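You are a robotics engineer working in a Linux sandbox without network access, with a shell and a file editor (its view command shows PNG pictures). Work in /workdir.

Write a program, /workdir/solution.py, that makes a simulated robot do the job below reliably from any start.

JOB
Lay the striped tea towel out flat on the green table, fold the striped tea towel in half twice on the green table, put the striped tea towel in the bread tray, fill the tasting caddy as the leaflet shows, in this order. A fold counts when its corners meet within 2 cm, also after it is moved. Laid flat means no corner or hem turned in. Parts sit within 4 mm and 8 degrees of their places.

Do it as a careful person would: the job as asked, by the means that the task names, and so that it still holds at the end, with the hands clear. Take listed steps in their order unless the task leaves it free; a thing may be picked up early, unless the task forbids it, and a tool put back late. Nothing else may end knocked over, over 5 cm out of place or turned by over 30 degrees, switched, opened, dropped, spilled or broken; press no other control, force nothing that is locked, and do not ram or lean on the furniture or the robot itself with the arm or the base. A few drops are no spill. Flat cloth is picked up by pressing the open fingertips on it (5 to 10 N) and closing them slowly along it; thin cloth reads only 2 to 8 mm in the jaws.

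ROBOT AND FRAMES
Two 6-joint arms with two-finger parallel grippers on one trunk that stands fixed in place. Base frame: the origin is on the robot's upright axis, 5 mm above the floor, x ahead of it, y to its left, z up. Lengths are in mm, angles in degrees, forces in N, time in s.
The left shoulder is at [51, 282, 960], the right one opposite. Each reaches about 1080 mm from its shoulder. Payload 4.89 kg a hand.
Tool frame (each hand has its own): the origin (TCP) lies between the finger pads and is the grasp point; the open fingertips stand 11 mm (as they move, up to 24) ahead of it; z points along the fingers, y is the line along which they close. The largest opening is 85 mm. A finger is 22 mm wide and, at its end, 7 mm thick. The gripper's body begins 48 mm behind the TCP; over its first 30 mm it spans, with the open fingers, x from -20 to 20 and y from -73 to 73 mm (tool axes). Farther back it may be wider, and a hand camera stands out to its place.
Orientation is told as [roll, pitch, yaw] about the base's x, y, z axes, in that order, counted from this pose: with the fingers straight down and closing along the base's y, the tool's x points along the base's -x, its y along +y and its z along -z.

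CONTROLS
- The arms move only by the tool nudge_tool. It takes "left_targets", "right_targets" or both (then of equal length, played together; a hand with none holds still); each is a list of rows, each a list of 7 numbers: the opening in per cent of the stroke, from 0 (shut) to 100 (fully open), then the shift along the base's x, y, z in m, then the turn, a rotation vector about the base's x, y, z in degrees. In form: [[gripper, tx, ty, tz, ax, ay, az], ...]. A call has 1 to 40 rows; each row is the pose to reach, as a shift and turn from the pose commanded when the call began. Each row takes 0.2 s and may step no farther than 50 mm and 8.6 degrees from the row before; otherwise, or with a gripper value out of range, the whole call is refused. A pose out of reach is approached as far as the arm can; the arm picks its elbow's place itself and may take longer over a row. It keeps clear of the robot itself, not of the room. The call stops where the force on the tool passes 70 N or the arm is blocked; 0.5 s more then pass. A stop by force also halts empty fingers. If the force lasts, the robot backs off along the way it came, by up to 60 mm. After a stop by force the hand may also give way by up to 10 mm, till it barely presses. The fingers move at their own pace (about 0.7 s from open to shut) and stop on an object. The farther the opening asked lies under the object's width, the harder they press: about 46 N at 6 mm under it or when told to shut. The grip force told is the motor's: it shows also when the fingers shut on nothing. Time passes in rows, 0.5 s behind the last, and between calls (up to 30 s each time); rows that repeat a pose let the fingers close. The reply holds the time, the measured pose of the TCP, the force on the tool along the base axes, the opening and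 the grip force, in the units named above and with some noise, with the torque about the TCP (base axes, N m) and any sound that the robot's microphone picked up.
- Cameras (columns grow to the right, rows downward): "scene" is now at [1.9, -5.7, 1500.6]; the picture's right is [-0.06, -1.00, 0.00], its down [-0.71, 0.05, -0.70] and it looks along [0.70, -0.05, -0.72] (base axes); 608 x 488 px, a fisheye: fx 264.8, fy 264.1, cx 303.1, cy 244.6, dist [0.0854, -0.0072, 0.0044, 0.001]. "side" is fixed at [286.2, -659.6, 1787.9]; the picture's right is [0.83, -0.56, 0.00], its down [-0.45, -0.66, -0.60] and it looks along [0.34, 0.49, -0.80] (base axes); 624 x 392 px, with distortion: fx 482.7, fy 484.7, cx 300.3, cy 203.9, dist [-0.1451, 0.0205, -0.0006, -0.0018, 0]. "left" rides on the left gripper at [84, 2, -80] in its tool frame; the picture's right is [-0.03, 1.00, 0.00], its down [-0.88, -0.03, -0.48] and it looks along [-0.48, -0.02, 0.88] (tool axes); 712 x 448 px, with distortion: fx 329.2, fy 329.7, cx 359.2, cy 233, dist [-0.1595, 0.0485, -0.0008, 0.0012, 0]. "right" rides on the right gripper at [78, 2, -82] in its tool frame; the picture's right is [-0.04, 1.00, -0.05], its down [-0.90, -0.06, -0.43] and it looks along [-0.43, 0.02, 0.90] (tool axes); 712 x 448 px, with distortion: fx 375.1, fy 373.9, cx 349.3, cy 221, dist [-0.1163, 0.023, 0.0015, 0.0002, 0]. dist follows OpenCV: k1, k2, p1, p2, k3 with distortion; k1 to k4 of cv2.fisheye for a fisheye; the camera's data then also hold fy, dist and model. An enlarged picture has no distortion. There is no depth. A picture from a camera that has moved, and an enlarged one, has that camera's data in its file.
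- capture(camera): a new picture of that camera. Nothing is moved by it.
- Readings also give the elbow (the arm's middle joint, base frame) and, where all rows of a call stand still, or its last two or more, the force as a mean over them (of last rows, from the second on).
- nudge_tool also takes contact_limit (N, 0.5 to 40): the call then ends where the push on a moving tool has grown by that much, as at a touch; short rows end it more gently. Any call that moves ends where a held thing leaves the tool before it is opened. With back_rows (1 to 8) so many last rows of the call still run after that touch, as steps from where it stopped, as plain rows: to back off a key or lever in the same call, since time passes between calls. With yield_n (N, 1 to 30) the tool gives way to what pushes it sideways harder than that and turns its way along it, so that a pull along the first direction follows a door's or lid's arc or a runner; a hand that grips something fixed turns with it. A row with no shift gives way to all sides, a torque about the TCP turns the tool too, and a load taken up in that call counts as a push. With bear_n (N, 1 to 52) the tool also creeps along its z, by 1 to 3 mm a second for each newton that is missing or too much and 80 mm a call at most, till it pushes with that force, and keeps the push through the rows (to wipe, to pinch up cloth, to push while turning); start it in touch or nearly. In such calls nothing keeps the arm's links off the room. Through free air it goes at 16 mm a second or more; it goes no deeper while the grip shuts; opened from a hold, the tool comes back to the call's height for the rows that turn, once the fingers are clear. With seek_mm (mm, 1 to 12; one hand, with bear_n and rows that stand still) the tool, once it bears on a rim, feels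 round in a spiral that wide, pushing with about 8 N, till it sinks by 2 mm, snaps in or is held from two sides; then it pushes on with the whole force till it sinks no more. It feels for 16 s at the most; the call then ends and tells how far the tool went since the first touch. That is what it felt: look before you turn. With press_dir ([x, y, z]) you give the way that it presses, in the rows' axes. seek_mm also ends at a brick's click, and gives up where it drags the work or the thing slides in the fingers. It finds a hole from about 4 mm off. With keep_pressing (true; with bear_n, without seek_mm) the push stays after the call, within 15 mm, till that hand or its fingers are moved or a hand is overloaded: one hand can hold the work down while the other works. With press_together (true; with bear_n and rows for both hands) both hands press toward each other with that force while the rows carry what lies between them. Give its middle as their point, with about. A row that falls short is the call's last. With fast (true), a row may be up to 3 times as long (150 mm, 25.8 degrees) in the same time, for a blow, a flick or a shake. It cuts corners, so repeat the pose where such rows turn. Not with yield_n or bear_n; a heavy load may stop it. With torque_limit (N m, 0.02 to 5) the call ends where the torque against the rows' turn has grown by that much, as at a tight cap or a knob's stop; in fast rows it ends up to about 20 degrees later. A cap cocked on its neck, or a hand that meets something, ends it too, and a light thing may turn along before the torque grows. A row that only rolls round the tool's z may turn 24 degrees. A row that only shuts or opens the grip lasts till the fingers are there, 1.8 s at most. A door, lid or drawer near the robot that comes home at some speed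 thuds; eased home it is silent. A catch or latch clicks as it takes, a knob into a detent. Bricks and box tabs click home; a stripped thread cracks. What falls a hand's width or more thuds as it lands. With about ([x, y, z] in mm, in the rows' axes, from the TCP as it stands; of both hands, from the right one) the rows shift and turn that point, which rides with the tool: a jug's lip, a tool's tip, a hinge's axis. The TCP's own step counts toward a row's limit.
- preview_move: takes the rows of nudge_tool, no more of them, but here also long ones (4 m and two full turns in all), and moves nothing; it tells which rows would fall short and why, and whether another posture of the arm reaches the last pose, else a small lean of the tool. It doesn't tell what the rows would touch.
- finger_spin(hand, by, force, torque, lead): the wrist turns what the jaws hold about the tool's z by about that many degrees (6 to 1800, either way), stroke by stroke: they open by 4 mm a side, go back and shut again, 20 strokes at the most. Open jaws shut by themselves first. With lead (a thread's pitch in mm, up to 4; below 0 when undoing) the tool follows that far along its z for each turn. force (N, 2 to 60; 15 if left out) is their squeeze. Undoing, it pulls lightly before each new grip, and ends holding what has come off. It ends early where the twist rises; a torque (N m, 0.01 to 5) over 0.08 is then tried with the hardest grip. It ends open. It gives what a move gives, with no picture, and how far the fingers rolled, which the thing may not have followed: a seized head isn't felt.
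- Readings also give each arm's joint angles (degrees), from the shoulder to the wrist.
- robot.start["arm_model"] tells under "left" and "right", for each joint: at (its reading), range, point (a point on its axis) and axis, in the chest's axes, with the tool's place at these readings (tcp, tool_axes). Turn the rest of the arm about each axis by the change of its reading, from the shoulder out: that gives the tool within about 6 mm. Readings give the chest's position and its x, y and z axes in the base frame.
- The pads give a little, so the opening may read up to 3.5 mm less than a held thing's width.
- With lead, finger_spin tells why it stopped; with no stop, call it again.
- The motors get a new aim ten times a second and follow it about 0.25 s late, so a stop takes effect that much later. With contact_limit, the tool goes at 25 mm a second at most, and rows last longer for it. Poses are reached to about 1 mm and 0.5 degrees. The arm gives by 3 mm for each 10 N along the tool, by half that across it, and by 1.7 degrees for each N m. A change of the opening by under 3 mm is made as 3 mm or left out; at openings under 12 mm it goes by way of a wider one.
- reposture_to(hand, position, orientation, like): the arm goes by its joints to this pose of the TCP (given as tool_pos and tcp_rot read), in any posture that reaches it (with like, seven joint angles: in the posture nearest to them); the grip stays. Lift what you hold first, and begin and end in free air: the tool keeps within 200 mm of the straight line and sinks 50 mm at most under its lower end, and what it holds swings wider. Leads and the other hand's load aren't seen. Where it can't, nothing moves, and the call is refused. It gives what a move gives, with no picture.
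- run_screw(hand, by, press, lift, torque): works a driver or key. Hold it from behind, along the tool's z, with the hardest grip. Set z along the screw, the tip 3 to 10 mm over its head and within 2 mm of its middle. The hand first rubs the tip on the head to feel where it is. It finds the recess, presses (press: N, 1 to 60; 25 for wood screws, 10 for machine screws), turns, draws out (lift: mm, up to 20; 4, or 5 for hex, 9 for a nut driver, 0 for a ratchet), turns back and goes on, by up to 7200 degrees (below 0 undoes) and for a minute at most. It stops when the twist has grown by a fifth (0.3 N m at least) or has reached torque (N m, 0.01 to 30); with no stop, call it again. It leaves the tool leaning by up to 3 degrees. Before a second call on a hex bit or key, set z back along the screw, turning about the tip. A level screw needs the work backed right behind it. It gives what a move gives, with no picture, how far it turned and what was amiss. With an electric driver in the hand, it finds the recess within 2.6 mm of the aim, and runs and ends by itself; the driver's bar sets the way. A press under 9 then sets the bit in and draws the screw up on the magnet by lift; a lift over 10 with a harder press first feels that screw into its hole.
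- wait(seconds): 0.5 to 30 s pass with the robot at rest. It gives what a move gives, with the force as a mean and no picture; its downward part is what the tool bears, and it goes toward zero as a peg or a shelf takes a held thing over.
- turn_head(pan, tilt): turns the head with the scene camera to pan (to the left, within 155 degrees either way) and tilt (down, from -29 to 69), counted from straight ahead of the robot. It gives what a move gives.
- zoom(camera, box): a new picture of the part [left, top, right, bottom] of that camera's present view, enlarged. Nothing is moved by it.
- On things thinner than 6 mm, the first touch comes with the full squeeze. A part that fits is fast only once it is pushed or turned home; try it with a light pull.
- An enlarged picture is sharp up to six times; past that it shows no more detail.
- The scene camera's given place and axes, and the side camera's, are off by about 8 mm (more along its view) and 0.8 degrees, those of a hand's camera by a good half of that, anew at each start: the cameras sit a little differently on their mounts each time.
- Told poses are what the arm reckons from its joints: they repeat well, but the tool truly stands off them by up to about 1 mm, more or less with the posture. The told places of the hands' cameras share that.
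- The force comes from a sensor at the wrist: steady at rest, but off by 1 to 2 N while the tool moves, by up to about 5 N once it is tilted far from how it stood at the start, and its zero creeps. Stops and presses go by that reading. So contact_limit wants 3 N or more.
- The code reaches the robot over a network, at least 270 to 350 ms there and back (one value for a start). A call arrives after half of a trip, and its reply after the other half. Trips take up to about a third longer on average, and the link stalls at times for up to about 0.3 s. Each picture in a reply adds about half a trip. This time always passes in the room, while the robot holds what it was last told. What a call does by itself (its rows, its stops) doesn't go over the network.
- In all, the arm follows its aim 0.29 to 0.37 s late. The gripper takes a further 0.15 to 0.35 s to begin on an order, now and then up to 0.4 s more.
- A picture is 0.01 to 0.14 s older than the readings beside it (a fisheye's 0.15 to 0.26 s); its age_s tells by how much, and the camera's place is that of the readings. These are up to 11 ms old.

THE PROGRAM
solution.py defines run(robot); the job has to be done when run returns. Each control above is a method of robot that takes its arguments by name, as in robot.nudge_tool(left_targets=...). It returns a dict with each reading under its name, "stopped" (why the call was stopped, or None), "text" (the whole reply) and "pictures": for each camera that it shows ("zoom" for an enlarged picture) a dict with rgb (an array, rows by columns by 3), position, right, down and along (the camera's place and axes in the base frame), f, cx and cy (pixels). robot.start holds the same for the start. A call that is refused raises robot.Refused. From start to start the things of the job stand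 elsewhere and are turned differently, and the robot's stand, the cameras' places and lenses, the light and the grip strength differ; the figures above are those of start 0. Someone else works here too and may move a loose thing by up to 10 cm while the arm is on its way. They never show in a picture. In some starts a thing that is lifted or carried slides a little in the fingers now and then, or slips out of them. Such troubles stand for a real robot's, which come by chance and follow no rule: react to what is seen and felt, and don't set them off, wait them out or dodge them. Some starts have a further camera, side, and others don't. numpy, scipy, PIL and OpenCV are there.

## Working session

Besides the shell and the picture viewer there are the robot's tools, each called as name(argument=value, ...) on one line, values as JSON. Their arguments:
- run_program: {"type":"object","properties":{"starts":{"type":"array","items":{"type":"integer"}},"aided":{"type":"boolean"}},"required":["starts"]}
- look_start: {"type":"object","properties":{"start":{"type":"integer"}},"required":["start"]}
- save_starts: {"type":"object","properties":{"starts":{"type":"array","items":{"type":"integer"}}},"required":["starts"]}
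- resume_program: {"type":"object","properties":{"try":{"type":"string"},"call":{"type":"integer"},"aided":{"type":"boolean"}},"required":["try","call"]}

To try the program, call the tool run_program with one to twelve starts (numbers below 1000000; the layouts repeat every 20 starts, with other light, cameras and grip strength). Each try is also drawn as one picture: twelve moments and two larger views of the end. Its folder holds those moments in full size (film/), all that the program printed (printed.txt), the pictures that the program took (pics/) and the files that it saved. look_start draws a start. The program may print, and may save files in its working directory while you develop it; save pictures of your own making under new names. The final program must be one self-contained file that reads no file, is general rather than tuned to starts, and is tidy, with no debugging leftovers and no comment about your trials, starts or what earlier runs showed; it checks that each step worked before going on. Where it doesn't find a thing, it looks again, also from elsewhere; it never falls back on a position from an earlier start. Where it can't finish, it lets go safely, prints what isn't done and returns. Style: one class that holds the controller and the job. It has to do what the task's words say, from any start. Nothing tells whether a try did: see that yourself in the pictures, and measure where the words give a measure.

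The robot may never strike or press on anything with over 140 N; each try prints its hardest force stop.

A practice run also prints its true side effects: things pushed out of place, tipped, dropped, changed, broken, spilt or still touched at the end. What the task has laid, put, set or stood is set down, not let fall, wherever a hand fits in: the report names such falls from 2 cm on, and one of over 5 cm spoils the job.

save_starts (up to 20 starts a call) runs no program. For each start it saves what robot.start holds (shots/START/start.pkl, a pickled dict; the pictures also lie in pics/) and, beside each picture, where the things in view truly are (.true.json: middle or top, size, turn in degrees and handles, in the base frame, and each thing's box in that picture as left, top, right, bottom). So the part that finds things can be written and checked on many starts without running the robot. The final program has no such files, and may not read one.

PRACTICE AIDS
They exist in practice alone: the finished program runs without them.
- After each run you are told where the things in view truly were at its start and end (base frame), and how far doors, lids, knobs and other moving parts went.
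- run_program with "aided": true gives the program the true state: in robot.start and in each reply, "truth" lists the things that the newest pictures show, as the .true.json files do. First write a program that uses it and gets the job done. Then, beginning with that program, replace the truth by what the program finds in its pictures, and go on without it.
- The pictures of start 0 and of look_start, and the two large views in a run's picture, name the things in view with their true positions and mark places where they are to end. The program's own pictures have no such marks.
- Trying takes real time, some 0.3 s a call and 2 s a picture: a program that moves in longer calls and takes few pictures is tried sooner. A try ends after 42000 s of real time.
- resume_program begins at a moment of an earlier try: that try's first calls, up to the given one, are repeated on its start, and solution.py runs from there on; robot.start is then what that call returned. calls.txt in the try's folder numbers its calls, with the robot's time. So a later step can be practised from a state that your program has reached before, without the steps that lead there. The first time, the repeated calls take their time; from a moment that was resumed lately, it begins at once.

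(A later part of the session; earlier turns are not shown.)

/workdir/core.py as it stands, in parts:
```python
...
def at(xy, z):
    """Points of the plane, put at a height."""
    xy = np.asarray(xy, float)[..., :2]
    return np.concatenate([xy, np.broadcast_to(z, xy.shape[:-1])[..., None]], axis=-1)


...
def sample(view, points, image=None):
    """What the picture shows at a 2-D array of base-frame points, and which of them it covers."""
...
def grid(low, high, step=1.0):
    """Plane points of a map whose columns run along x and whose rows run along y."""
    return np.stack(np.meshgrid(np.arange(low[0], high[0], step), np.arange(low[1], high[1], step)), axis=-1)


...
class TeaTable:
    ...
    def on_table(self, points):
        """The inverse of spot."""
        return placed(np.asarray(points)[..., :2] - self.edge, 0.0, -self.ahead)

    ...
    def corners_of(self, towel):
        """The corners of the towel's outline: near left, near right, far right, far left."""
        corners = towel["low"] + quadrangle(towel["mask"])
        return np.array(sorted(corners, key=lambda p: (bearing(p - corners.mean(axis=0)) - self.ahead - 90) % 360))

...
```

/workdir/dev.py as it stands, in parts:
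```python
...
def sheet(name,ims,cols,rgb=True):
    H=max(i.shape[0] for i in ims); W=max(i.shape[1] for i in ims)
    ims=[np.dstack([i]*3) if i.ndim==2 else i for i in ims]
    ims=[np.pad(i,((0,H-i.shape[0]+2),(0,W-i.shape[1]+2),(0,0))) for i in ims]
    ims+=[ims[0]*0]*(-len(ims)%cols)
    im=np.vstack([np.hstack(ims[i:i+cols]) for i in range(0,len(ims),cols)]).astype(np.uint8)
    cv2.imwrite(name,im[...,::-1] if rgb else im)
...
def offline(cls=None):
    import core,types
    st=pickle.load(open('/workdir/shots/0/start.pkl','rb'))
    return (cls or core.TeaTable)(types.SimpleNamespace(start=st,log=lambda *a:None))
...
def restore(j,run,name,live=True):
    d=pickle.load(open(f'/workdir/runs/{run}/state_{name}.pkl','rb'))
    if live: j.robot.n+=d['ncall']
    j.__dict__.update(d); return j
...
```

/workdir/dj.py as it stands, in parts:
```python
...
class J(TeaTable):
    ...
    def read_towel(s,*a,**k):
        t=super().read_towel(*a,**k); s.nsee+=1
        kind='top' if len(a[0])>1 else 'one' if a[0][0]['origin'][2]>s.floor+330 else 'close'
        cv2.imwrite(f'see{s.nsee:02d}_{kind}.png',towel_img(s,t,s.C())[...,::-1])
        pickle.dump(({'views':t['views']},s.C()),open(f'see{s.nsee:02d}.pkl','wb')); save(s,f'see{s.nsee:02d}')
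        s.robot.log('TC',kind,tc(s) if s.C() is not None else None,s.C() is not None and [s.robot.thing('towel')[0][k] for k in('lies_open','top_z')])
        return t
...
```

```bash
cd /workdir && cat dj.py exp.py dev.py e.py story.py m.py solution.py
```

```text
"""dev subclass with logging"""
from core import *
from dev import *
def towel_img(j,t,C=None):
    P=grid(t['low'],t['low']+660); S=[sample(v,at(P,j.floor+NAP)) for v in t['views']]
    w=np.array([s[1]+1e-3 for s in S])[...,None]; im=((np.array([s[0] for s in S])*w).sum(0)/w.sum(0)).astype(np.uint8)
    im=np.ascontiguousarray(im)
    for p in (outline(t['mask']).astype(int)[::3] if t['mask'].any() else []): im[p[1],p[0]]=(255,255,0)
    for c in t['tips']:
        if c['likeness']>.25:
            q=(c['point']-t['low']).astype(int); cv2.line(im,tuple(q),tuple((q+30*heading(c['short'])).astype(int)),(255,0,255),1)
            cv2.putText(im,f"{c['likeness']*100:.0f}",tuple((q+-22*heading(c['inward'])+[-14,5]).astype(int)),0,.45,(0,0,0),1)
    if C is not None:
        for k,p in enumerate(C):
            q=(p[:2]-t['low']).astype(int); cv2.circle(im,tuple(q),3,(0,0,255),-1); cv2.putText(im,str(k),tuple(q+4),0,.45,(0,0,255),1)
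    return im[110:550,50:560]
class J(TeaTable):
    nsee=0; ndbg=0; film=('taut','over','hang','up','taken','took')
    def C(s): return np.array(s.robot.thing('towel')[0]['own_corners']) if s.robot.truth and s.robot.thing('towel') else None
    def read_towel(s,*a,**k):
        t=super().read_towel(*a,**k); s.nsee+=1
        kind='top' if len(a[0])>1 else 'one' if a[0][0]['origin'][2]>s.floor+330 else 'close'
        cv2.imwrite(f'see{s.nsee:02d}_{kind}.png',towel_img(s,t,s.C())[...,::-1])
        pickle.dump(({'views':t['views']},s.C()),open(f'see{s.nsee:02d}.pkl','wb')); save(s,f'see{s.nsee:02d}')
        s.robot.log('TC',kind,tc(s) if s.C() is not None else None,s.C() is not None and [s.robot.thing('towel')[0][k] for k in('lies_open','top_z')])
        return t
    limit=3600
    def see_towel(s,*a):
        if time.time()-s.robot.t0>s.limit and s.done==0: raise Trouble('dev time limit')
        return super().see_towel(*a)
    def debug(s,name,*a):
        s.robot.log('DBG',name,short(a))
        if name not in s.film: return
        s.nsee+=1
        if not hasattr(s,'sv'): s.sv=make_view(s.robot.capture(camera='scene')['pictures']['scene']); s.sv['rgb']=s.sv['rgb'][:1,:1]
        m=np.mean([s.pose(h)[0] for h in s.holders() or HANDS],0)
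        p=project(s.sv,at(m,(m[2]+s.floor)/2)); b=(np.r_[p-75,p+75]).astype(int).tolist()
        cv2.imwrite(f'see{s.nsee:02d}_{name}.png',s.robot.zoom(camera='scene',box=b)['pictures']['zoom']['rgb'][...,::-1])
        if s.C() is not None: s.robot.log('TC',name,tc(s))
trace(TeaTable,'spot_part','carry_part','survey','pinch','take_tip','fetch_corner','trail','unfurl','lay_out','take_overhang','shift_tray','see_things','is_spread','put_in_tray','fill_caddy','slide','rub')

def resume(robot,run,name,call,cls=None):
    r=Rec(robot); j=(cls or J)(r); keep={k:getattr(j,k) for k in('state','aim','opening')}
    restore(j,run,name,False); j.__dict__.update(keep); r.n+=call; j.nsee=0
    j.opening={h:0.0 if j.gap(h)<10 else j.gap(h) for h in HANDS}
    return r,j

def variant():
    for k in range(20):
        try: os.mkdir(f'/workdir/var/{k}'); print('variant',k); return k
        except FileExistsError: pass
def tc(j):
    C=j.C(); return np.c_[j.on_table(C),C[:,2]-j.floor].round().astype(int).tolist()

def whole(robot):
    r=Rec(robot); j=J(r)
    try: j.work()
    finally: r.log('END done',j.done); save(j,'end')
from dj import *
def tools(j):
    way=heading(j.ahead)
    def H(h,d,z,span,lean=0,yaw=None): return np.array([*j.spot(d,j.bed+SIDE[h]*span/2),z,j.hold(h)[3] if yaw is None else j.ahead+yaw*SIDE[h],*lean*way])
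    def go(*S,**o): return j.lead({h:[H(h,*s) for s in S] for h in HANDS},**o)
    return go
def snap(j,name,hands=HANDS):
    for h in hands:
        j.nsee+=1; cv2.imwrite(f'see{j.nsee:02d}_{name}{h[0]}.png',j.robot.capture(camera=h)['pictures'][h]['rgb'][100:,130:580,::-1])
    if j.C() is not None: j.robot.log('TC',name,tc(j))
def fold(j,starts,ends,inset=8.,side=30.,tilt=45.,beyond=0.,drop=10.,pics=True):
    ways=[unit(e-s) for s,e in zip(starts,ends)]
    holds=take(j,starts,ways,inset,side)
    tracks={}
    for (hand,hold),end,other,way in zip(holds.items(),ends,ends[::-1],ways):
        goal=np.array([*end+(beyond-inset)*way+side*unit(other-end),drop,hold[3],*-tilt*way])
        narrow=np.r_[10*unit(other-end),0,0,0,0]
        rise=dist(goal[:2],hold[:2])*np.eye(6)[2]
        tracks[hand]=[hold+share*(goal-hold)+height*rise+narrow*(share<1) for share,height in ((0.06,0.08),(0.5,0.47),(0.92,0.08),(1,0))]
    j.lead({h:tracks[h][:2] for h in HANDS},speed=90); j.debug('up')
    j.lead({h:tracks[h][2:] for h in HANDS},speed=90,settle=1); j.debug('down')
    if pics: snap(j,'down',['left'])
    j.let_go(HANDS)
    return True

def take(j,starts,ways,inset,side,turnby=0):
    spots=[(s+inset*w+side*unit(o-s),bearing(w)+turnby) for s,o,w in zip(starts,starts[::-1],ways)]
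    holds=j.plan_pinch(spots,strict=3); j.robot.log('HOLDS',short(holds))
    j.hover(holds); j.pinch(holds); j.robot.log('NOTE gaps',[j.gap(h) for h in holds])
    for h,w in zip(holds,ways):
        if not j.has_cloth(h):
            holds[h][:2]+=6*w; j.pinch({h:holds[h]}); j.robot.log('NOTE again',h,j.gap(h))
    assert len(j.holders())==2
    return holds
def jaws(j,name,h):
    p,R=j.pose(h); j.nsee+=1
    if not hasattr(j,'jawpx'): j.jawpx={}
    if h not in j.jawpx: j.jawpx[h]=project(j.look(h),p+20*R[:,2])
    c=j.jawpx[h]; b=np.r_[c-[130,120],c+[130,100]].astype(int).tolist()
    cv2.imwrite(f'see{j.nsee:02d}_{name}{h[0]}.png',j.robot.zoom(camera=h,box=b)['pictures']['zoom']['rgb'][::-1,::-1,::-1])
    j.robot.log('TC',name,h,j.gap(h),j.state[h+'_gripper_force'],tc(j) if j.C() is not None else None)
def call_of(run,name): return pickle.load(open(f'/workdir/runs/{run}/state_{name}.pkl','rb'))['ncall']
def scoop(j,tips,d=28.,op=40.,strict=3,hands=HANDS):
    """tips: [(point, inward bearing)]"""
    spots=[(p+(d-op/2)*heading(b),b+90) for p,b in tips]
    if len(tips)==2: spots=[(s,y if heading(y)@(o[0]-s)>0 else y+180) for (s,y),o in zip(spots,spots[::-1])]
    holds=j.plan_pinch(spots,hands,strict=strict); j.robot.log('HOLDS',short(holds))
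    j.hover(holds)
    j.move({h:[j.waypoint(holds[h]+[0,0,z,0,0,0],op) for z in (50,14)] for h in holds},speed=120)
    rows={h:[(*j.aim[h],op)]*6+[(j.aim[h][0]+at(heading(b),0)*op/2*s,j.aim[h][1],op*(1-o)) for s,o in ((0,.2),(.2,.4),(.4,.6),(.6,1),(.85,1),(1,1),(1,1))] for h,(p,b) in zip(holds,tips)}
    j.play(rows,bear_n=7,press_dir=[0,0,-1]); j.robot.log('NOTE gaps',[j.gap(h) for h in holds],[short(j.hold(h)) for h in holds])
    return {h:j.hold(h) for h in holds}
def release(j,outs,op=22.,sweep=38.):
    j.move({h:[(None,None,op)] for h in outs},settle=1)
    j.lead({h:[j.hold(h)+[*sweep*o,6,0,0,0],j.hold(h)+[*(sweep+5)*o,80,0,0,0]] for h,o in outs.items()},speed=70)
def fold2(j,starts,ends,alpha=45.,d=28.,tilt=20.,drop=8.,beyond=0.,side=18.):
    ways=[unit(e-s) for s,e in zip(starts,ends)]; hems=[unit(o-s) for s,o in zip(starts,starts[::-1])]
    c,s_=heading(alpha); off=side*(1-alpha/45)
    holds=scoop(j,[(s+off*u,bearing(c*w+s_*u)) for s,w,u in zip(starts,ways,hems)],d)
    j.robot.capture(camera='left'); j.robot.log('TC scooped',tc(j))
    assert len(j.holders())==2
    tracks={}; outs={}
    for (hand,hold),end,other,w,u in zip(holds.items(),ends,ends[::-1],ways,hems):
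        u2=unit(other-end); outs[hand]=c*w-s_*u2
        yaw=hold[3]+wrap(bearing(outs[hand])-bearing(c*w+s_*u))
        goal=np.array([*end+beyond*w+off*u2-(d-4)*outs[hand],drop,yaw,*-tilt*w])
        narrow=np.r_[4*u2,0,0,0,0]; rise=dist(goal[:2],hold[:2])*np.eye(6)[2]
        tracks[hand]=[hold+share*(goal-hold)+height*rise+narrow*(share<1) for share,height in ((0.06,0.08),(0.5,0.48),(0.92,0.08),(1,0))]
    j.lead({h:tracks[h][:2] for h in HANDS},speed=90); j.debug('up')
    j.lead({h:tracks[h][2:] for h in HANDS},speed=90,settle=1)
    for h in HANDS: jaws(j,'down',h)
    release(j,outs)
def shift_tray(j,v):
    mid,ang,l,w=j.tray; u=unit(v); q=placed(u,0.,-ang); t=1/np.max(abs(q)/(np.array([l,w])/2))
    R=attitude(j.ahead)
    j.swing('left',j.fingertips(mid+(t-55)*u,16,R,0.0))
    j.move({'left':[j.fingertips(mid+(t-24)*u+v,16,R,0.0)]},speed=50,settle=2); j.robot.log('NOTE tray',j.force('left'))
    j.move({'left':[j.fingertips(mid+(t-34)*u+v,130,R,0.0)]})
    j.tray=(mid+v,ang,l,w)
def halve(j,a,b,hang,depth,inset=22.):
    u=unit(b-a); spots=[(a+inset*u,bearing(u)),(b-inset*u,bearing(-u))]; span=dist(a,b)-2*inset
    holds=j.plan_pinch(spots,strict=3); j.robot.log('HOLDS',short(holds))
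    j.hover(holds); j.pinch(holds); j.robot.log('NOTE gaps',[j.gap(h) for h in holds])
    for k in range(2):
      for h,w in zip(holds,(u,-u)):
        if not j.has_cloth(h):
            jaws(j,'miss',h); holds[h][:2]+=4*w; j.pinch({h:holds[h]}); j.robot.log('NOTE again',h,j.gap(h))
    assert len(j.holders())==2
    for h in HANDS: jaws(j,'pinch',h)
    span=dist(*(holds[h][:2] for h in HANDS))
    mid=(a+b)/2; line=bearing(holds['left'][:2]-holds['right'][:2]); spin=wrap(j.ahead+90-line)
    def H(h,m,z,s): return np.array([*m+SIDE[h]*span/2*heading(line+s*spin),z,holds[h][3]+s*spin,0,0])
    def go(*S,**o): j.lead({h:[H(h,*s) for s in S] for h in HANDS},**o)
    go((mid,hang+50,0),speed=80,settle=1); j.debug('up')
    out=j.spot(-45,j.bed)
    go(*[(mid+s*(out-mid),hang+50,s) for s in (.25,.5,.75,1)],(out,70,1),speed=110,settle=2)
    go((j.spot(40,j.bed),45,1),(j.spot(depth-30,j.bed),25,1),(j.spot(depth,j.bed),6,1),speed=90,settle=1); j.debug('laid')
    j.let_go(HANDS,26.)
def poise(j,places,z=12):
    """shut fingers over places"""
    j.move({h:[(None,None,0.0)] for h in places})
    H={h:np.array([*p,z,j.hold(h)[3],0,0]) for h,p in places.items()}
    j.lead({h:[raised(j.hold(h),max(0,60-j.hold(h)[2])),raised(H[h],50),H[h]] for h in H},speed=180)
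def rub(j,shifts,N=5,n=4,**o):
    j.play({h:[(j.aim[h][0]+at(v,0)*s,j.aim[h][1],0.0) for s in [0]*6+list(np.linspace(0,1,n+1))+[1]] for h,v in shifts.items()},bear_n=N,press_dir=[0,0,-1],**o)
def lift(j,hands=HANDS): j.move({h:[(j.aim[h][0]+50*UP,None,None)] for h in hands},speed=120)
def measure(j,depth=210):
    t=j.see_towel(depth); Q=j.corners_of(t); cr=Q[0]+Q[3]-Q[1]-Q[2]; w=Q[2]+Q[3]-Q[0]-Q[1]
    j.robot.log('NOTE quad',j.on_table(Q).round().tolist(),'L,W',round(np.hypot(*w)/2),round(np.hypot(*cr)/2),'shear',round(wrap(bearing(w)+90-bearing(cr),180),1))
    return t,Q
def closeup(j,h,p,yaw,name,height=170,back=15,off=45,size=55):
    j.swing(h,j.vantage(h,p,yaw,height,back,off),settle=1)
    v=j.look(h,at(p+size*ring(8),j.floor+5)); j.nsee+=1
    cv2.imwrite(f'see{j.nsee:02d}_{name}.png',v['rgb'][::-1,::-1,::-1]); j.robot.log('TC',name,tc(j)); return v
def scoop2(j,tips,d=30.,op=46.,hands=HANDS,N=8):
    spots=[(p+(d-op/2)*heading(b),b+90) for p,b in tips]
    if len(tips)==2: spots=[(s,y if heading(y)@(o[0]-s)>0 else y+180) for (s,y),o in zip(spots,spots[::-1])]
    holds=j.plan_pinch(spots,hands,strict=3); j.robot.log('HOLDS',short(holds))
    j.hover(holds)
    j.move({h:[j.waypoint(holds[h]+[0,0,z,0,0,0],op) for z in (50,18)] for h in holds},speed=120)
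    rows={h:[(*j.aim[h],op)]*7+[(j.aim[h][0]+at(heading(b),0)*(op-6)/2*s,j.aim[h][1],op*(1-o)) for s,o in ((.17,.15),(.35,.3),(.52,.45),(.7,.6),(1,1),(1,1),(1,1))] for h,(p,b) in zip(holds,tips)}
    j.play(rows,bear_n=N,press_dir=[0,0,-1]); j.debug('scooped')
    return {h:j.hold(h) for h in holds}
"""development helpers: recorder, loader"""
import pickle,glob,json,time,os,sys,cv2,numpy as np
def load_core():
    ns={}
    for f in sorted(glob.glob('/workdir/src/*.py')): pass
    src=''.join(open(f).read() for f in sorted(glob.glob('/workdir/src/*.py')))
    open('/workdir/core.py','w').write(src)
class Rec:
    def __init__(s,robot):
        s._r=robot; s.start=dict(robot.start); s.Refused=robot.Refused; s.n=0; s.t0=time.time()
        if 'arm_model' not in s.start: s.start['arm_model']=pickle.load(open('/workdir/shots/0/start.pkl','rb'))['arm_model']
        s.truth=s.start.get('truth'); s.f=open('log.txt','a'); s.npic=0
        if 'left_tool_pos' not in s.start: s.start.update(robot.wait(seconds=0.5)); s.n+=1
        if not all(h in s.start.get('pictures',{}) for h in ('left','right')):
            s.start['pictures']={h:robot.capture(camera=h)['pictures'][h] for h in ('left','right')}; s.n+=2
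    def log(s,*a):
        with np.printoptions(precision=1,suppress=True,linewidth=200): print(*a,file=s.f,flush=True)
    def thing(s,name): return [t for t in s.truth if name in t['name']]
    def __getattr__(s,name):
        def call(**kw):
            t=time.time(); r=getattr(s._r,name)(**kw); s.n+=1
            if r.get('truth'): s.truth=r['truth']
            m=f"#{s.n} {name} t={r.get('clock')} real={time.time()-s.t0:.0f}"
            if name=='nudge_tool':
                for h in ('left','right'):
                    if h+'_targets' in kw: m+=f" {h[0].upper()}[{len(kw[h+'_targets'])}] {r[h+'_tool_pos']} {[round(x) for x in r[h+'_tcp_rot']]} F{r[h+'_wrist_force']} g{r[h+'_finger_gap']}"
                m+=' '+str({k:v for k,v in kw.items() if 'targets' not in k} or '')
                if r['stopped']: m+=' STOP '+r['stopped'][:90]
                extra=[l for l in r['text'].split('\n') if not l.startswith(('left_','right_','clock','chest','head','left joints','right joints')) and l.strip() and l not in (r['stopped'] or '')]
                if extra and not r['stopped']: m+=' TXT '+' | '.join(extra)[:200]
            elif name in('capture','zoom'):
                m+=f" {kw['camera']} pic{s.npic}"; s.npic+=1
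                if r.get('truth') and s.thing('towel'): T=s.thing('towel')[0]; m+=f" TRUE {np.array(T['own_corners']).astype(int).tolist()} open {T['lies_open']} top {T['top_z']}"
            s.log(m)
            with open('replies.pkl','ab') as f: pickle.dump((name,kw,{**r,'pictures':{c:{**p,'rgb':cv2.imencode('.png',p['rgb'],[cv2.IMWRITE_PNG_COMPRESSION,1])[1]} for c,p in r.get('pictures',{}).items()}}),f)
            return r
        return call
def pics(run):
    out=[]
    for f in sorted(glob.glob(run+'/pics/*.png'),key=lambda f:int(os.path.basename(f).split('_')[0])):
        if os.path.basename(f).startswith('000'): continue
        out.append(f)
    return out
def pic(f):
    p=json.load(open(f[:-4]+'.json')); p['rgb']=cv2.imread(f)[...,::-1].copy(); return p
def replies(run):
    out=[]
    with open(run+'/replies.pkl','rb') as f:
        while True:
            try: out.append(pickle.load(f))
            except EOFError: return out
def sheet(name,ims,cols,rgb=True):
    H=max(i.shape[0] for i in ims); W=max(i.shape[1] for i in ims)
    ims=[np.dstack([i]*3) if i.ndim==2 else i for i in ims]
    ims=[np.pad(i,((0,H-i.shape[0]+2),(0,W-i.shape[1]+2),(0,0))) for i in ims]
    ims+=[ims[0]*0]*(-len(ims)%cols)
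    im=np.vstack([np.hstack(ims[i:i+cols]) for i in range(0,len(ims),cols)]).astype(np.uint8)
    cv2.imwrite(name,im[...,::-1] if rgb else im)
def label(im,t,p=(4,16)):
    im=np.ascontiguousarray(im); cv2.putText(im,str(t),p,0,.55,(255,0,255),2); return im
def offline(cls=None):
    import core,types
    st=pickle.load(open('/workdir/shots/0/start.pkl','rb'))
    return (cls or core.TeaTable)(types.SimpleNamespace(start=st,log=lambda *a:None))
def sub(f,a,b,n=1):
    p=glob.glob(f'/workdir/src/{f}*.py')[0]; s=open(p).read(); assert s.count(a)>=1 and (n==0 or s.count(a)==n),(f,a,s.count(a)); open(p,'w').write(s.replace(a,b)); load_core()
def redef(f,code):
    """replace (or append) the functions given in code in src file f"""
    import re
    p=glob.glob(f'/workdir/src/{f}*.py')[0]; s=open(p).read()
    ind=re.search(r'^( *)def ',code,re.M).group(1)
    for part in re.split(rf'^(?={ind}def )',code,flags=re.M):
        if not part.strip(): continue
        name=re.match(r' *def (\w+)',part).group(1); part=part.rstrip('\n')+'\n'
        m=re.search(rf'^{ind}def {name}\(.*\n(?:\n*{ind}    .*\n)*',s,re.M)
        s=s[:m.start()]+part+s[m.end():] if m else s+('\n' if ind else '\n\n')+part
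    open(p,'w').write(s); load_core()
def undef(f,*names):
    import re
    p=glob.glob(f'/workdir/src/{f}*.py')[0]; s=open(p).read()
    for name in names:
        m=re.search(rf'(?<=\n)\n+^( {{0,4}})def {name}\(.*\n(?:\n*\1    .*\n)*',s,re.M); s=s[:m.start()]+s[m.end():]
    open(p,'w').write(s); load_core()

def decode(r): return {**r,'pictures':{c:{**p,'rgb':cv2.imdecode(p['rgb'],1)} for c,p in r['pictures'].items()}}
def save(j,name):
    pickle.dump({**{k:v for k,v in j.__dict__.items() if k!='robot' and not callable(v)},'ncall':j.robot.n},open(f'state_{name}.pkl','wb')); j.robot.log('STATE',name,'call',j.robot.n)
def restore(j,run,name,live=True):
    d=pickle.load(open(f'/workdir/runs/{run}/state_{name}.pkl','rb'))
    if live: j.robot.n+=d['ncall']
    j.__dict__.update(d); return j
def startno(): return int(os.getcwd().split('start')[-1].split('_')[0])
def trace(cls,*names):
    for n in names:
        def w(self,*a,_f=getattr(cls,n),_n=n,**k):
            t=time.process_time(); r=_f(self,*a,**k); self.robot.log('>>',_n,short(a),'=',short(r),f'cpu {time.process_time()-t:.1f}'); return r
        setattr(cls,n,w)
def short(x):
    if isinstance(x,dict): return {k:short(v) for k,v in x.items() if k not in('rgb',)} if 'rgb' not in x else 'view'
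    if isinstance(x,(list,tuple)): return [short(v) for v in x]
    if isinstance(x,np.ndarray): return np.round(x.astype(float),1).tolist() if x.size<9 else 'arr'
    if isinstance(x,(float,np.floating)): return round(float(x),2)
    if isinstance(x,(np.bool_,np.integer)): return x.item()
    return x
if __name__=='__main__': load_core()
from dev import *
redef('q_','''
    def slide(self, hand, middle, yaw, goal, spin, opening=85.0):
        """Press a hand's open fingertips on the towel, and slide and turn it; a hand that holds it goes along."""
        if not self.travel({hand: self.fingertips(middle, 16, attitude(yaw), opening)}):
            return False
        press = {"bear_n": 9, "press_dir": [0, 0, -1]}
        for _ in range(3):
            self.move({hand: [(None, None, None)]}, settle=6, **press)
            if self.force(hand)[2] > 6.5:
                break
        shift = at(goal - middle, 0.0)
        paths = {other: [(None, None, None), (self.aim[other][0] + shift, None, None)] for other in self.holders()}
        position, axes = self.aim[hand][0] - 2.5 * len(paths) * UP, self.aim[hand][1]
        self.move({**paths, hand: [(position, axes, None), (position + shift, turn(spin * UP) @ axes, None)]},
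                  speed=50, **({} if paths else press))
        self.move({hand: [(self.aim[hand][0] + 60 * UP, None, None)]}, speed=120)
        return True
''')
redef('r_','''
    def bed_views(self, depth=210.0):
        """Look down on the bed from both its sides."""
        middle = self.spot(depth, self.bed)
        self.travel({hand: (*self.vantage(hand, middle, self.ahead - SIDE[hand] * 90, 390, 0, 26)[:2], 14.0)
                     for hand in HANDS}, settle=2)
        return [self.look(hand) for hand in HANDS]

    def take_tip(self, hand, tip, overhang=TIP_OVERHANG):
        """Slide a tip of the towel over the table's edge and grip it; tell whether the hand holds it."""
        spot, yaw = tip["point"] + (overhang + 19) * heading(tip["inward"]), self.ahead + SIDE[hand] * 90
        spin = np.clip(wrap(self.ahead - tip["inward"]), -50, 50)
        left = np.clip(self.on_table(spot)[1], self.bed - 110, self.bed + 110)
        goal = self.spot(-overhang, left) + (overhang + 19) * heading(tip["inward"] + spin)
        self.twist[hand] = SIDE[hand] * 90 - np.copysign(90, wrap(tip["short"] - tip["inward"]))
        return self.slide(hand, spot, yaw - spin, goal, spin, 24.0) and self.take_overhang({hand: left}, 90)

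    def pull_over_edge(self, span, depth, height):
        """Let the towel hang before the table and draw it on over the edge, which smooths it, up to a depth."""
        return (self.draw(*[(*stage, span, (0, 40)) for stage in ((70, HIGH), (-70, HIGH - 30), (-60, 150))], speed=160)
                and self.draw((30, 110, min(span, 370), (0, 35)), (depth - 30, 70, min(span, 330), (0, 30)),
                              (depth, height, min(span, 300), (0, 25)), speed=120))

    def hangs_open(self):
        """Whether the head sees the towel hang from both hands with all its length and width."""
        lower_end = at(self.spot(70, self.bed), self.floor + HIGH) + grid((-85, -320), (85, -290), 3) @ [
            at(heading(self.ahead + 90), 0.0), UP]
        view = self.look("scene", lower_end[[0, -1], [0, -1]] + [[0, -90, -90], [0, 90, 330]])
        tint = shades(sample(view, lower_end)[0]) - view["table"]
        self.debug("open?", is_table(tint).mean(), is_red(tint).mean())
        return is_table(tint).mean() < 0.2 and is_red(tint).mean() > 0.1

    def fetch_corner(self, hand, beside):
        """Let the free hand take the clearest corner, by choice the one beside the held one; tell whether it has."""
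        held = self.hold(OTHER[hand])[:2]

        def merit(tip):
            if not beside:
                return tip["likeness"] - self.on_table(tip["point"])[0] / 250
            return (tip["likeness"] + 0.2 * unit(held - tip["point"]) @ heading(tip["short"])
                    - min(abs(dist(held, tip["point"]) - 245), 90) / 600)

        for overhang in (TIP_OVERHANG, TIP_OVERHANG + 8, TIP_OVERHANG + 20):
            over = self.vantage(hand, self.spot(110, self.bed + SIDE[hand] * 30), self.ahead, 390, 0, 10)
            self.travel({hand: (*over[:2], 24.0)}, settle=2)
            tips = [tip for tip in self.read_towel([self.look(hand)])["tips"]
                    if (held - tip["point"]) @ heading(self.ahead) > 100 and abs(wrap(tip["inward"] - self.ahead)) < 75]
            if not tips:
                return False
            if self.take_tip(hand, max(tips, key=merit), overhang):
                return True
        return False

    def unfurl(self, towel, overhang=TIP_OVERHANG):
        """Work from any tip to the corners of a short hem, and lay the towel down with the other one in front.

        Hung from one hand, the towel's lowest point is a corner. Spread between two hands, further
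        corners hang free. The hand with the fewer layers in it keeps its hold.
        """
        tip = max(towel["tips"], key=lambda t: t["likeness"] - abs(wrap(t["inward"] - self.ahead)) / 150)
        free = "right" if self.on_table(tip["point"])[1] > self.bed else "left"
        self.travel({free: self.rest(free)})
        if self.take_tip(OTHER[free], tip, overhang) and self.trail(OTHER[free]):
            for turns in range(6):
                if not self.fetch_corner(free, turns > 0) or len(self.holders()) < 2:
                    break
                self.lift_abreast(turns > 0 and dist(*(self.hold(hand)[:2] for hand in HANDS)) < TOWEL_WIDTH - 10)
                span = self.stretch()
                if abs(span - (TOWEL_WIDTH - 55)) < 50 and self.hangs_open():
                    self.pull_over_edge(span, min(self.bed_depth - 35, TOWEL_LENGTH - 10), 15)
                    break
                if not span or not self.pull_over_edge(span, 300, 60):
                    break
                if self.gap(free) < self.gap(OTHER[free]) + 0.6:
                    free = OTHER[free]
                self.lead({free: [self.abreast(free, 320, 20, min(span, 160), (0, 25))]}, speed=100)
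                self.let_go([free])
        self.put_down()
''')
sub('r_','self.debug("taut", span, self.twist)','self.debug("taut", span, [self.gap(hand) for hand in HANDS], self.twist)')
#!/usr/bin/env python3
import sys,glob,re
for d in sorted(glob.glob('runs/'+sys.argv[1]+'*')):
    out=[]
    for l in open(d+'/log.txt'):
        if l.startswith('STATE see'): out.append('['+l.split()[1][3:]+']')
        elif l.startswith('DBG') and l.split()[1] not in sys.argv[2:]:
            if l.split()[1]!='spread?' or float(re.findall(r'-?\d+\.?\d*',l)[0])>330 and float(re.findall(r'-?\d+\.?\d*',l)[2])>230: out.append(l.split()[1]+':'+'/'.join(x if abs(float(x))<10 else str(round(float(x))) for x in re.findall(r'-?\d+\.?\d*',l)[:3 if 'taut' in l else 8]))
        elif l.startswith('>>') and l.split()[1] not in('plan_carry','spot_part','survey','is_spread'):
            r=l.rsplit('= ',1)[1].split()[0]
            if (r!='True' or l.split()[1] in('trail','shift_tray','put_in_tray')) and (l.split()[1],r)!=('shift_tray','False'): out.append(l.split()[1]+{'None':'','True':'','False':'=F'}.get(r,'='+r.split('.')[0]))
        elif 'TXT' in l: out.append(l.split()[0]+' '+l.split('TXT')[1][:70])
        elif 'STOP' in l and 'contact_limit' not in l: out.append(l.split()[0]+' '+l.split('STOP')[1].strip()[:60])
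        if l.startswith('#'): last=l.split()[3]
    s=' '.join(out); s=re.sub(r'(\[\d+\] )+(\[\d+\])',r'\2',s)
    print(d[5:],last,s,'\n')
#!/usr/bin/env python3
# montage: m.py out cols height files...
import sys,cv2,numpy as np
out,cols,H=sys.argv[1],int(sys.argv[2]),int(sys.argv[3])
ims=[]
for f in sys.argv[4:]:
    im=cv2.imread(f); 
    if im is None: continue
    im=cv2.resize(im,(int(im.shape[1]*H/im.shape[0]),H),interpolation=cv2.INTER_AREA if H<im.shape[0] else cv2.INTER_CUBIC)
    p=f.split('/'); cv2.putText(im,(p[1][:14]+' ' if p[0]=='runs' else '')+p[-1][:-4],(3,13),0,.45,(255,0,255),1); ims.append(im)
rows=[np.hstack(ims[i:i+cols]) for i in range(0,len(ims),cols)]
W=max(r.shape[1] for r in rows)
cv2.imwrite(out,np.vstack([np.pad(r,((0,0),(0,W-r.shape[1]),(0,0))) for r in rows]))
import sys; sys.path.insert(0,"/workdir")
from dj import *
def run(robot):
    r=Rec(robot); j=J(r)
    j.survey(); j.make_room(); t=j.see_towel(); k=0
    while time.time()-r.t0<1500 and k<2:
        hem=near_hem(t,j.ahead); r.log('NOTE hem',hem); j.is_spread(t,1)
        if hem: j.lay_out(*hem); k+=1
        elif time.time()-r.t0<1100: j.unfurl(t)
        else: break
        t=j.haul_in(j.see_towel())
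    j.is_spread(t,1)
```

```bash
cd /workdir && python3 m.py v/a.png 6 270 $(ls runs/042_start4[347]/see*.png | grep -v "see0[12]"); ls runs/042_start4[347]/see*.png | grep -v "see0[12]" | tr '\n' ' '
```

```text
runs/042_start43/see03_top.png runs/042_start43/see04_hang.png runs/042_start43/see05_one.png runs/042_start43/see06_taut.png runs/042_start43/see07_one.png runs/042_start43/see08_taut.png runs/042_start43/see09_top.png runs/042_start43/see10_over.png runs/042_start43/see11_hang.png runs/042_start43/see12_top.png runs/042_start43/see13_top.png runs/042_start44/see03_top.png runs/042_start44/see04_hang.png runs/042_start44/see05_one.png runs/042_start44/see06_taut.png runs/042_start44/see07_one.png runs/042_start44/see08_taut.png runs/042_start44/see09_one.png runs/042_start44/see10_taut.png runs/042_start44/see11_top.png runs/042_start44/see12_top.png runs/042_start44/see13_top.png runs/042_start44/see14_top.png runs/042_start47/see03_top.png runs/042_start47/see04_top.png runs/042_start47/see05_top.png runs/042_start47/see06_top.png runs/042_start47/see07_hang.png runs/042_start47/see08_one.png runs/042_start47/see09_taut.png runs/042_start47/see10_one.png runs/042_start47/see11_taut.png runs/042_start47/see12_top.png runs/042_start47/see13_over.png runs/042_start47/see14_hang.png runs/042_start47/see15_top.png runs/042_start47/see16_top.png runs/042_start47/see17_top.png runs/042_start47/see18_top.png runs/042_start47/see19_over.png runs/042_start47/see20_top.png 
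```

View /workdir/v/a.png

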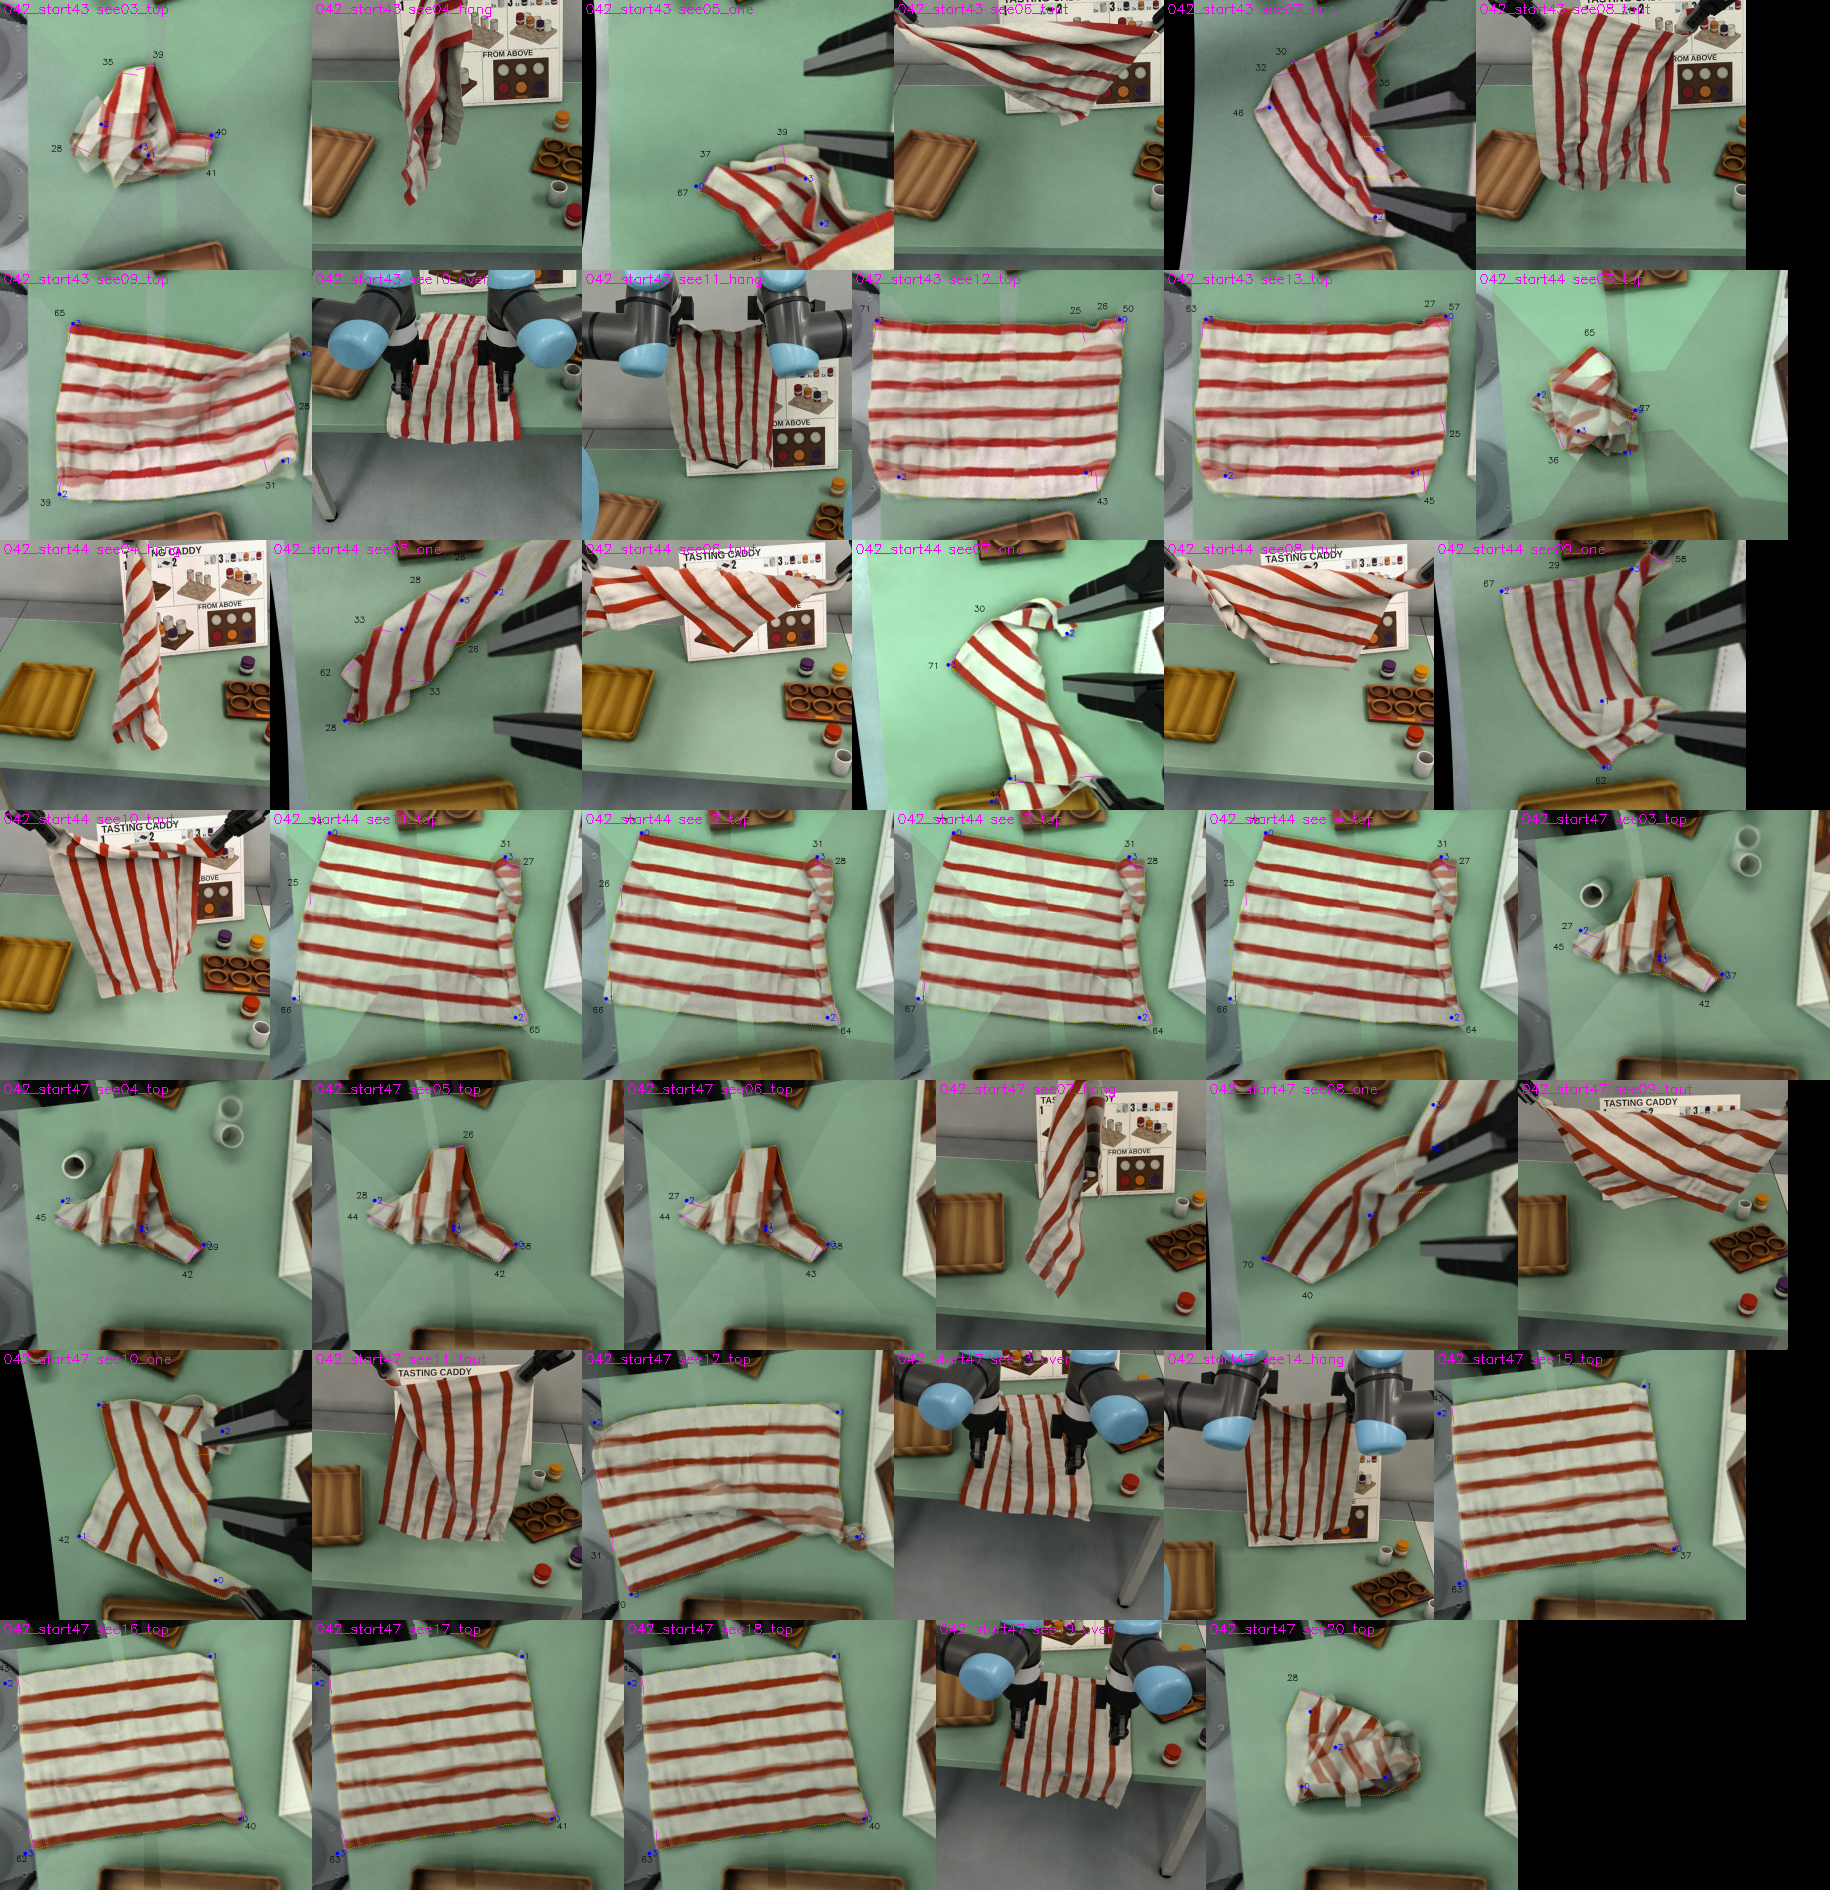

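```bash
cd /workdir && cat > t20.py <<'E'
from dj import *
ims=[]
for run,name in [('042_start43','see09'),('042_start43','see13'),('042_start41','see17'),('042_start40','see22'),('042_start47','see15')]:
    j=restore(offline(),run,name,False)
    t,C=pickle.load(open(f'runs/{run}/{name}.pkl','rb'))
    T=j.read_towel(t['views']); Q=j.corners_of(T)
    print(run,name,np.c_[j.on_table(C),C[:,2]-j.floor].round().tolist(), j.on_table(Q).round().tolist())
    for q in Q:
        for v in t['views']:
            P=grid(q-55,q+55,.5); ims.append(sample(v,at(P,j.floor+5))[0])
sheet('v/a.png',ims,8)
E
python3 t20.py; grep -h "^TC top" runs/042_start4[013]/log.txt
```

```text
042_start43 see09 [[457.0, -89.0, 21.0], [421.0, 85.0, 0.0], [56.0, 136.0, 3.0], [80.0, -142.0, 1.0]] [[45.0, 156.0], [71.0, -146.0], [433.0, -85.0], [445.0, 117.0]]
042_start43 see13 [[421.0, -151.0, 0.0], [365.0, 104.0, 0.0], [59.0, 106.0, 1.0], [29.0, -149.0, 0.0]] [[8.0, 135.0], [21.0, -143.0], [432.0, -140.0], [407.0, 146.0]]
042_start41 see17 [[424.0, -185.0, 1.0], [398.0, 75.0, 4.0], [17.0, 115.0, 3.0], [24.0, -169.0, 1.0]] [[13.0, 116.0], [22.0, -161.0], [430.0, -181.0], [407.0, 110.0]]
042_start40 see22 [[435.0, 95.0, 2.0], [415.0, -179.0, 21.0], [23.0, -167.0, 14.0], [27.0, 103.0, 1.0]] [[32.0, 106.0], [18.0, -166.0], [425.0, -188.0], [436.0, 108.0]]
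042_start47 see15 [[342.0, 65.0, 1.0], [317.0, -203.0, 17.0], [-20.0, -189.0, -86.0], [-12.0, 90.0, -54.0]] [[-0.0, 82.0], [0.0, -201.0], [317.0, -214.0], [344.0, 65.0]]
TC top [[311, -2, 1], [249, 52, 4], [161, -79, 1], [103, -4, 23]] [0.15, 819.0]
TC top [[311, -2, 1], [249, 52, 4], [161, -79, 1], [103, -4, 23]] [0.15, 819.0]
TC top [[311, -2, 1], [249, 52, 4], [161, -79, 1], [103, -4, 23]] [0.15, 819.0]
TC top [[228, 27, 1], [141, 60, 1], [31, -73, 1], [-34, -73, -16]] [0.21, 812.0]
TC top [[230, 3, 1], [149, 40, 1], [31, -73, 1], [-34, -74, -15]] [0.22, 804.0]
TC top [[232, -2, 1], [158, 44, 1], [41, -74, 1], [-16, -86, 0]] [0.23, 797.0]
TC top [[247, -9, 4], [188, 42, 1], [43, -74, 1], [20, -101, 1]] [0.23, 798.0]
TC top [[435, 95, 2], [415, -179, 21], [23, -167, 14], [27, 103, 1]] [0.94, 756.0]
TC top [[303, -26, 4], [218, 56, 1], [173, 47, 5], [216, 16, 50]] [0.18, 797.0]
TC top [[303, -26, 4], [218, 56, 1], [173, 47, 5], [216, 16, 50]] [0.18, 797.0]
TC top [[303, -26, 4], [218, 56, 1], [173, 47, 5], [216, 16, 50]] [0.18, 797.0]
TC top [[462, -109, 17], [431, 62, 18], [64, 153, 5], [77, -139, 1]] [0.78, 765.0]
TC top [[412, -185, 1], [384, 68, 4], [3, 111, 2], [9, -172, 1]] [0.9, 761.0]
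TC top [[421, -190, 1], [396, 69, 4], [15, 110, 1], [23, -173, 1]] [0.9, 761.0]
TC top [[415, -181, 1], [386, 74, 4], [4, 117, 4], [10, -169, 1]] [0.91, 762.0]
TC top [[424, -185, 1], [398, 75, 4], [17, 115, 3], [24, -169, 1]] [0.91, 762.0]
TC top [[305, -7, 11], [202, 25, 0], [125, -27, 0], [189, 11, 35]] [0.2, 776.0]
TC top [[305, -7, 11], [202, 25, 0], [125, -27, 0], [189, 11, 35]] [0.2, 776.0]
TC top [[305, -7, 11], [202, 25, 0], [125, -27, 0], [189, 11, 35]] [0.2, 776.0]
TC top [[457, -89, 21], [421, 85, 0], [56, 136, 3], [80, -142, 1]] [0.76, 764.0]
TC top [[398, -146, 0], [341, 103, 0], [35, 108, 1], [1, -148, 0]] [0.9, 745.0]
TC top [[421, -151, 0], [365, 104, 0], [59, 106, 1], [29, -149, 0]] [0.91, 745.0]
```

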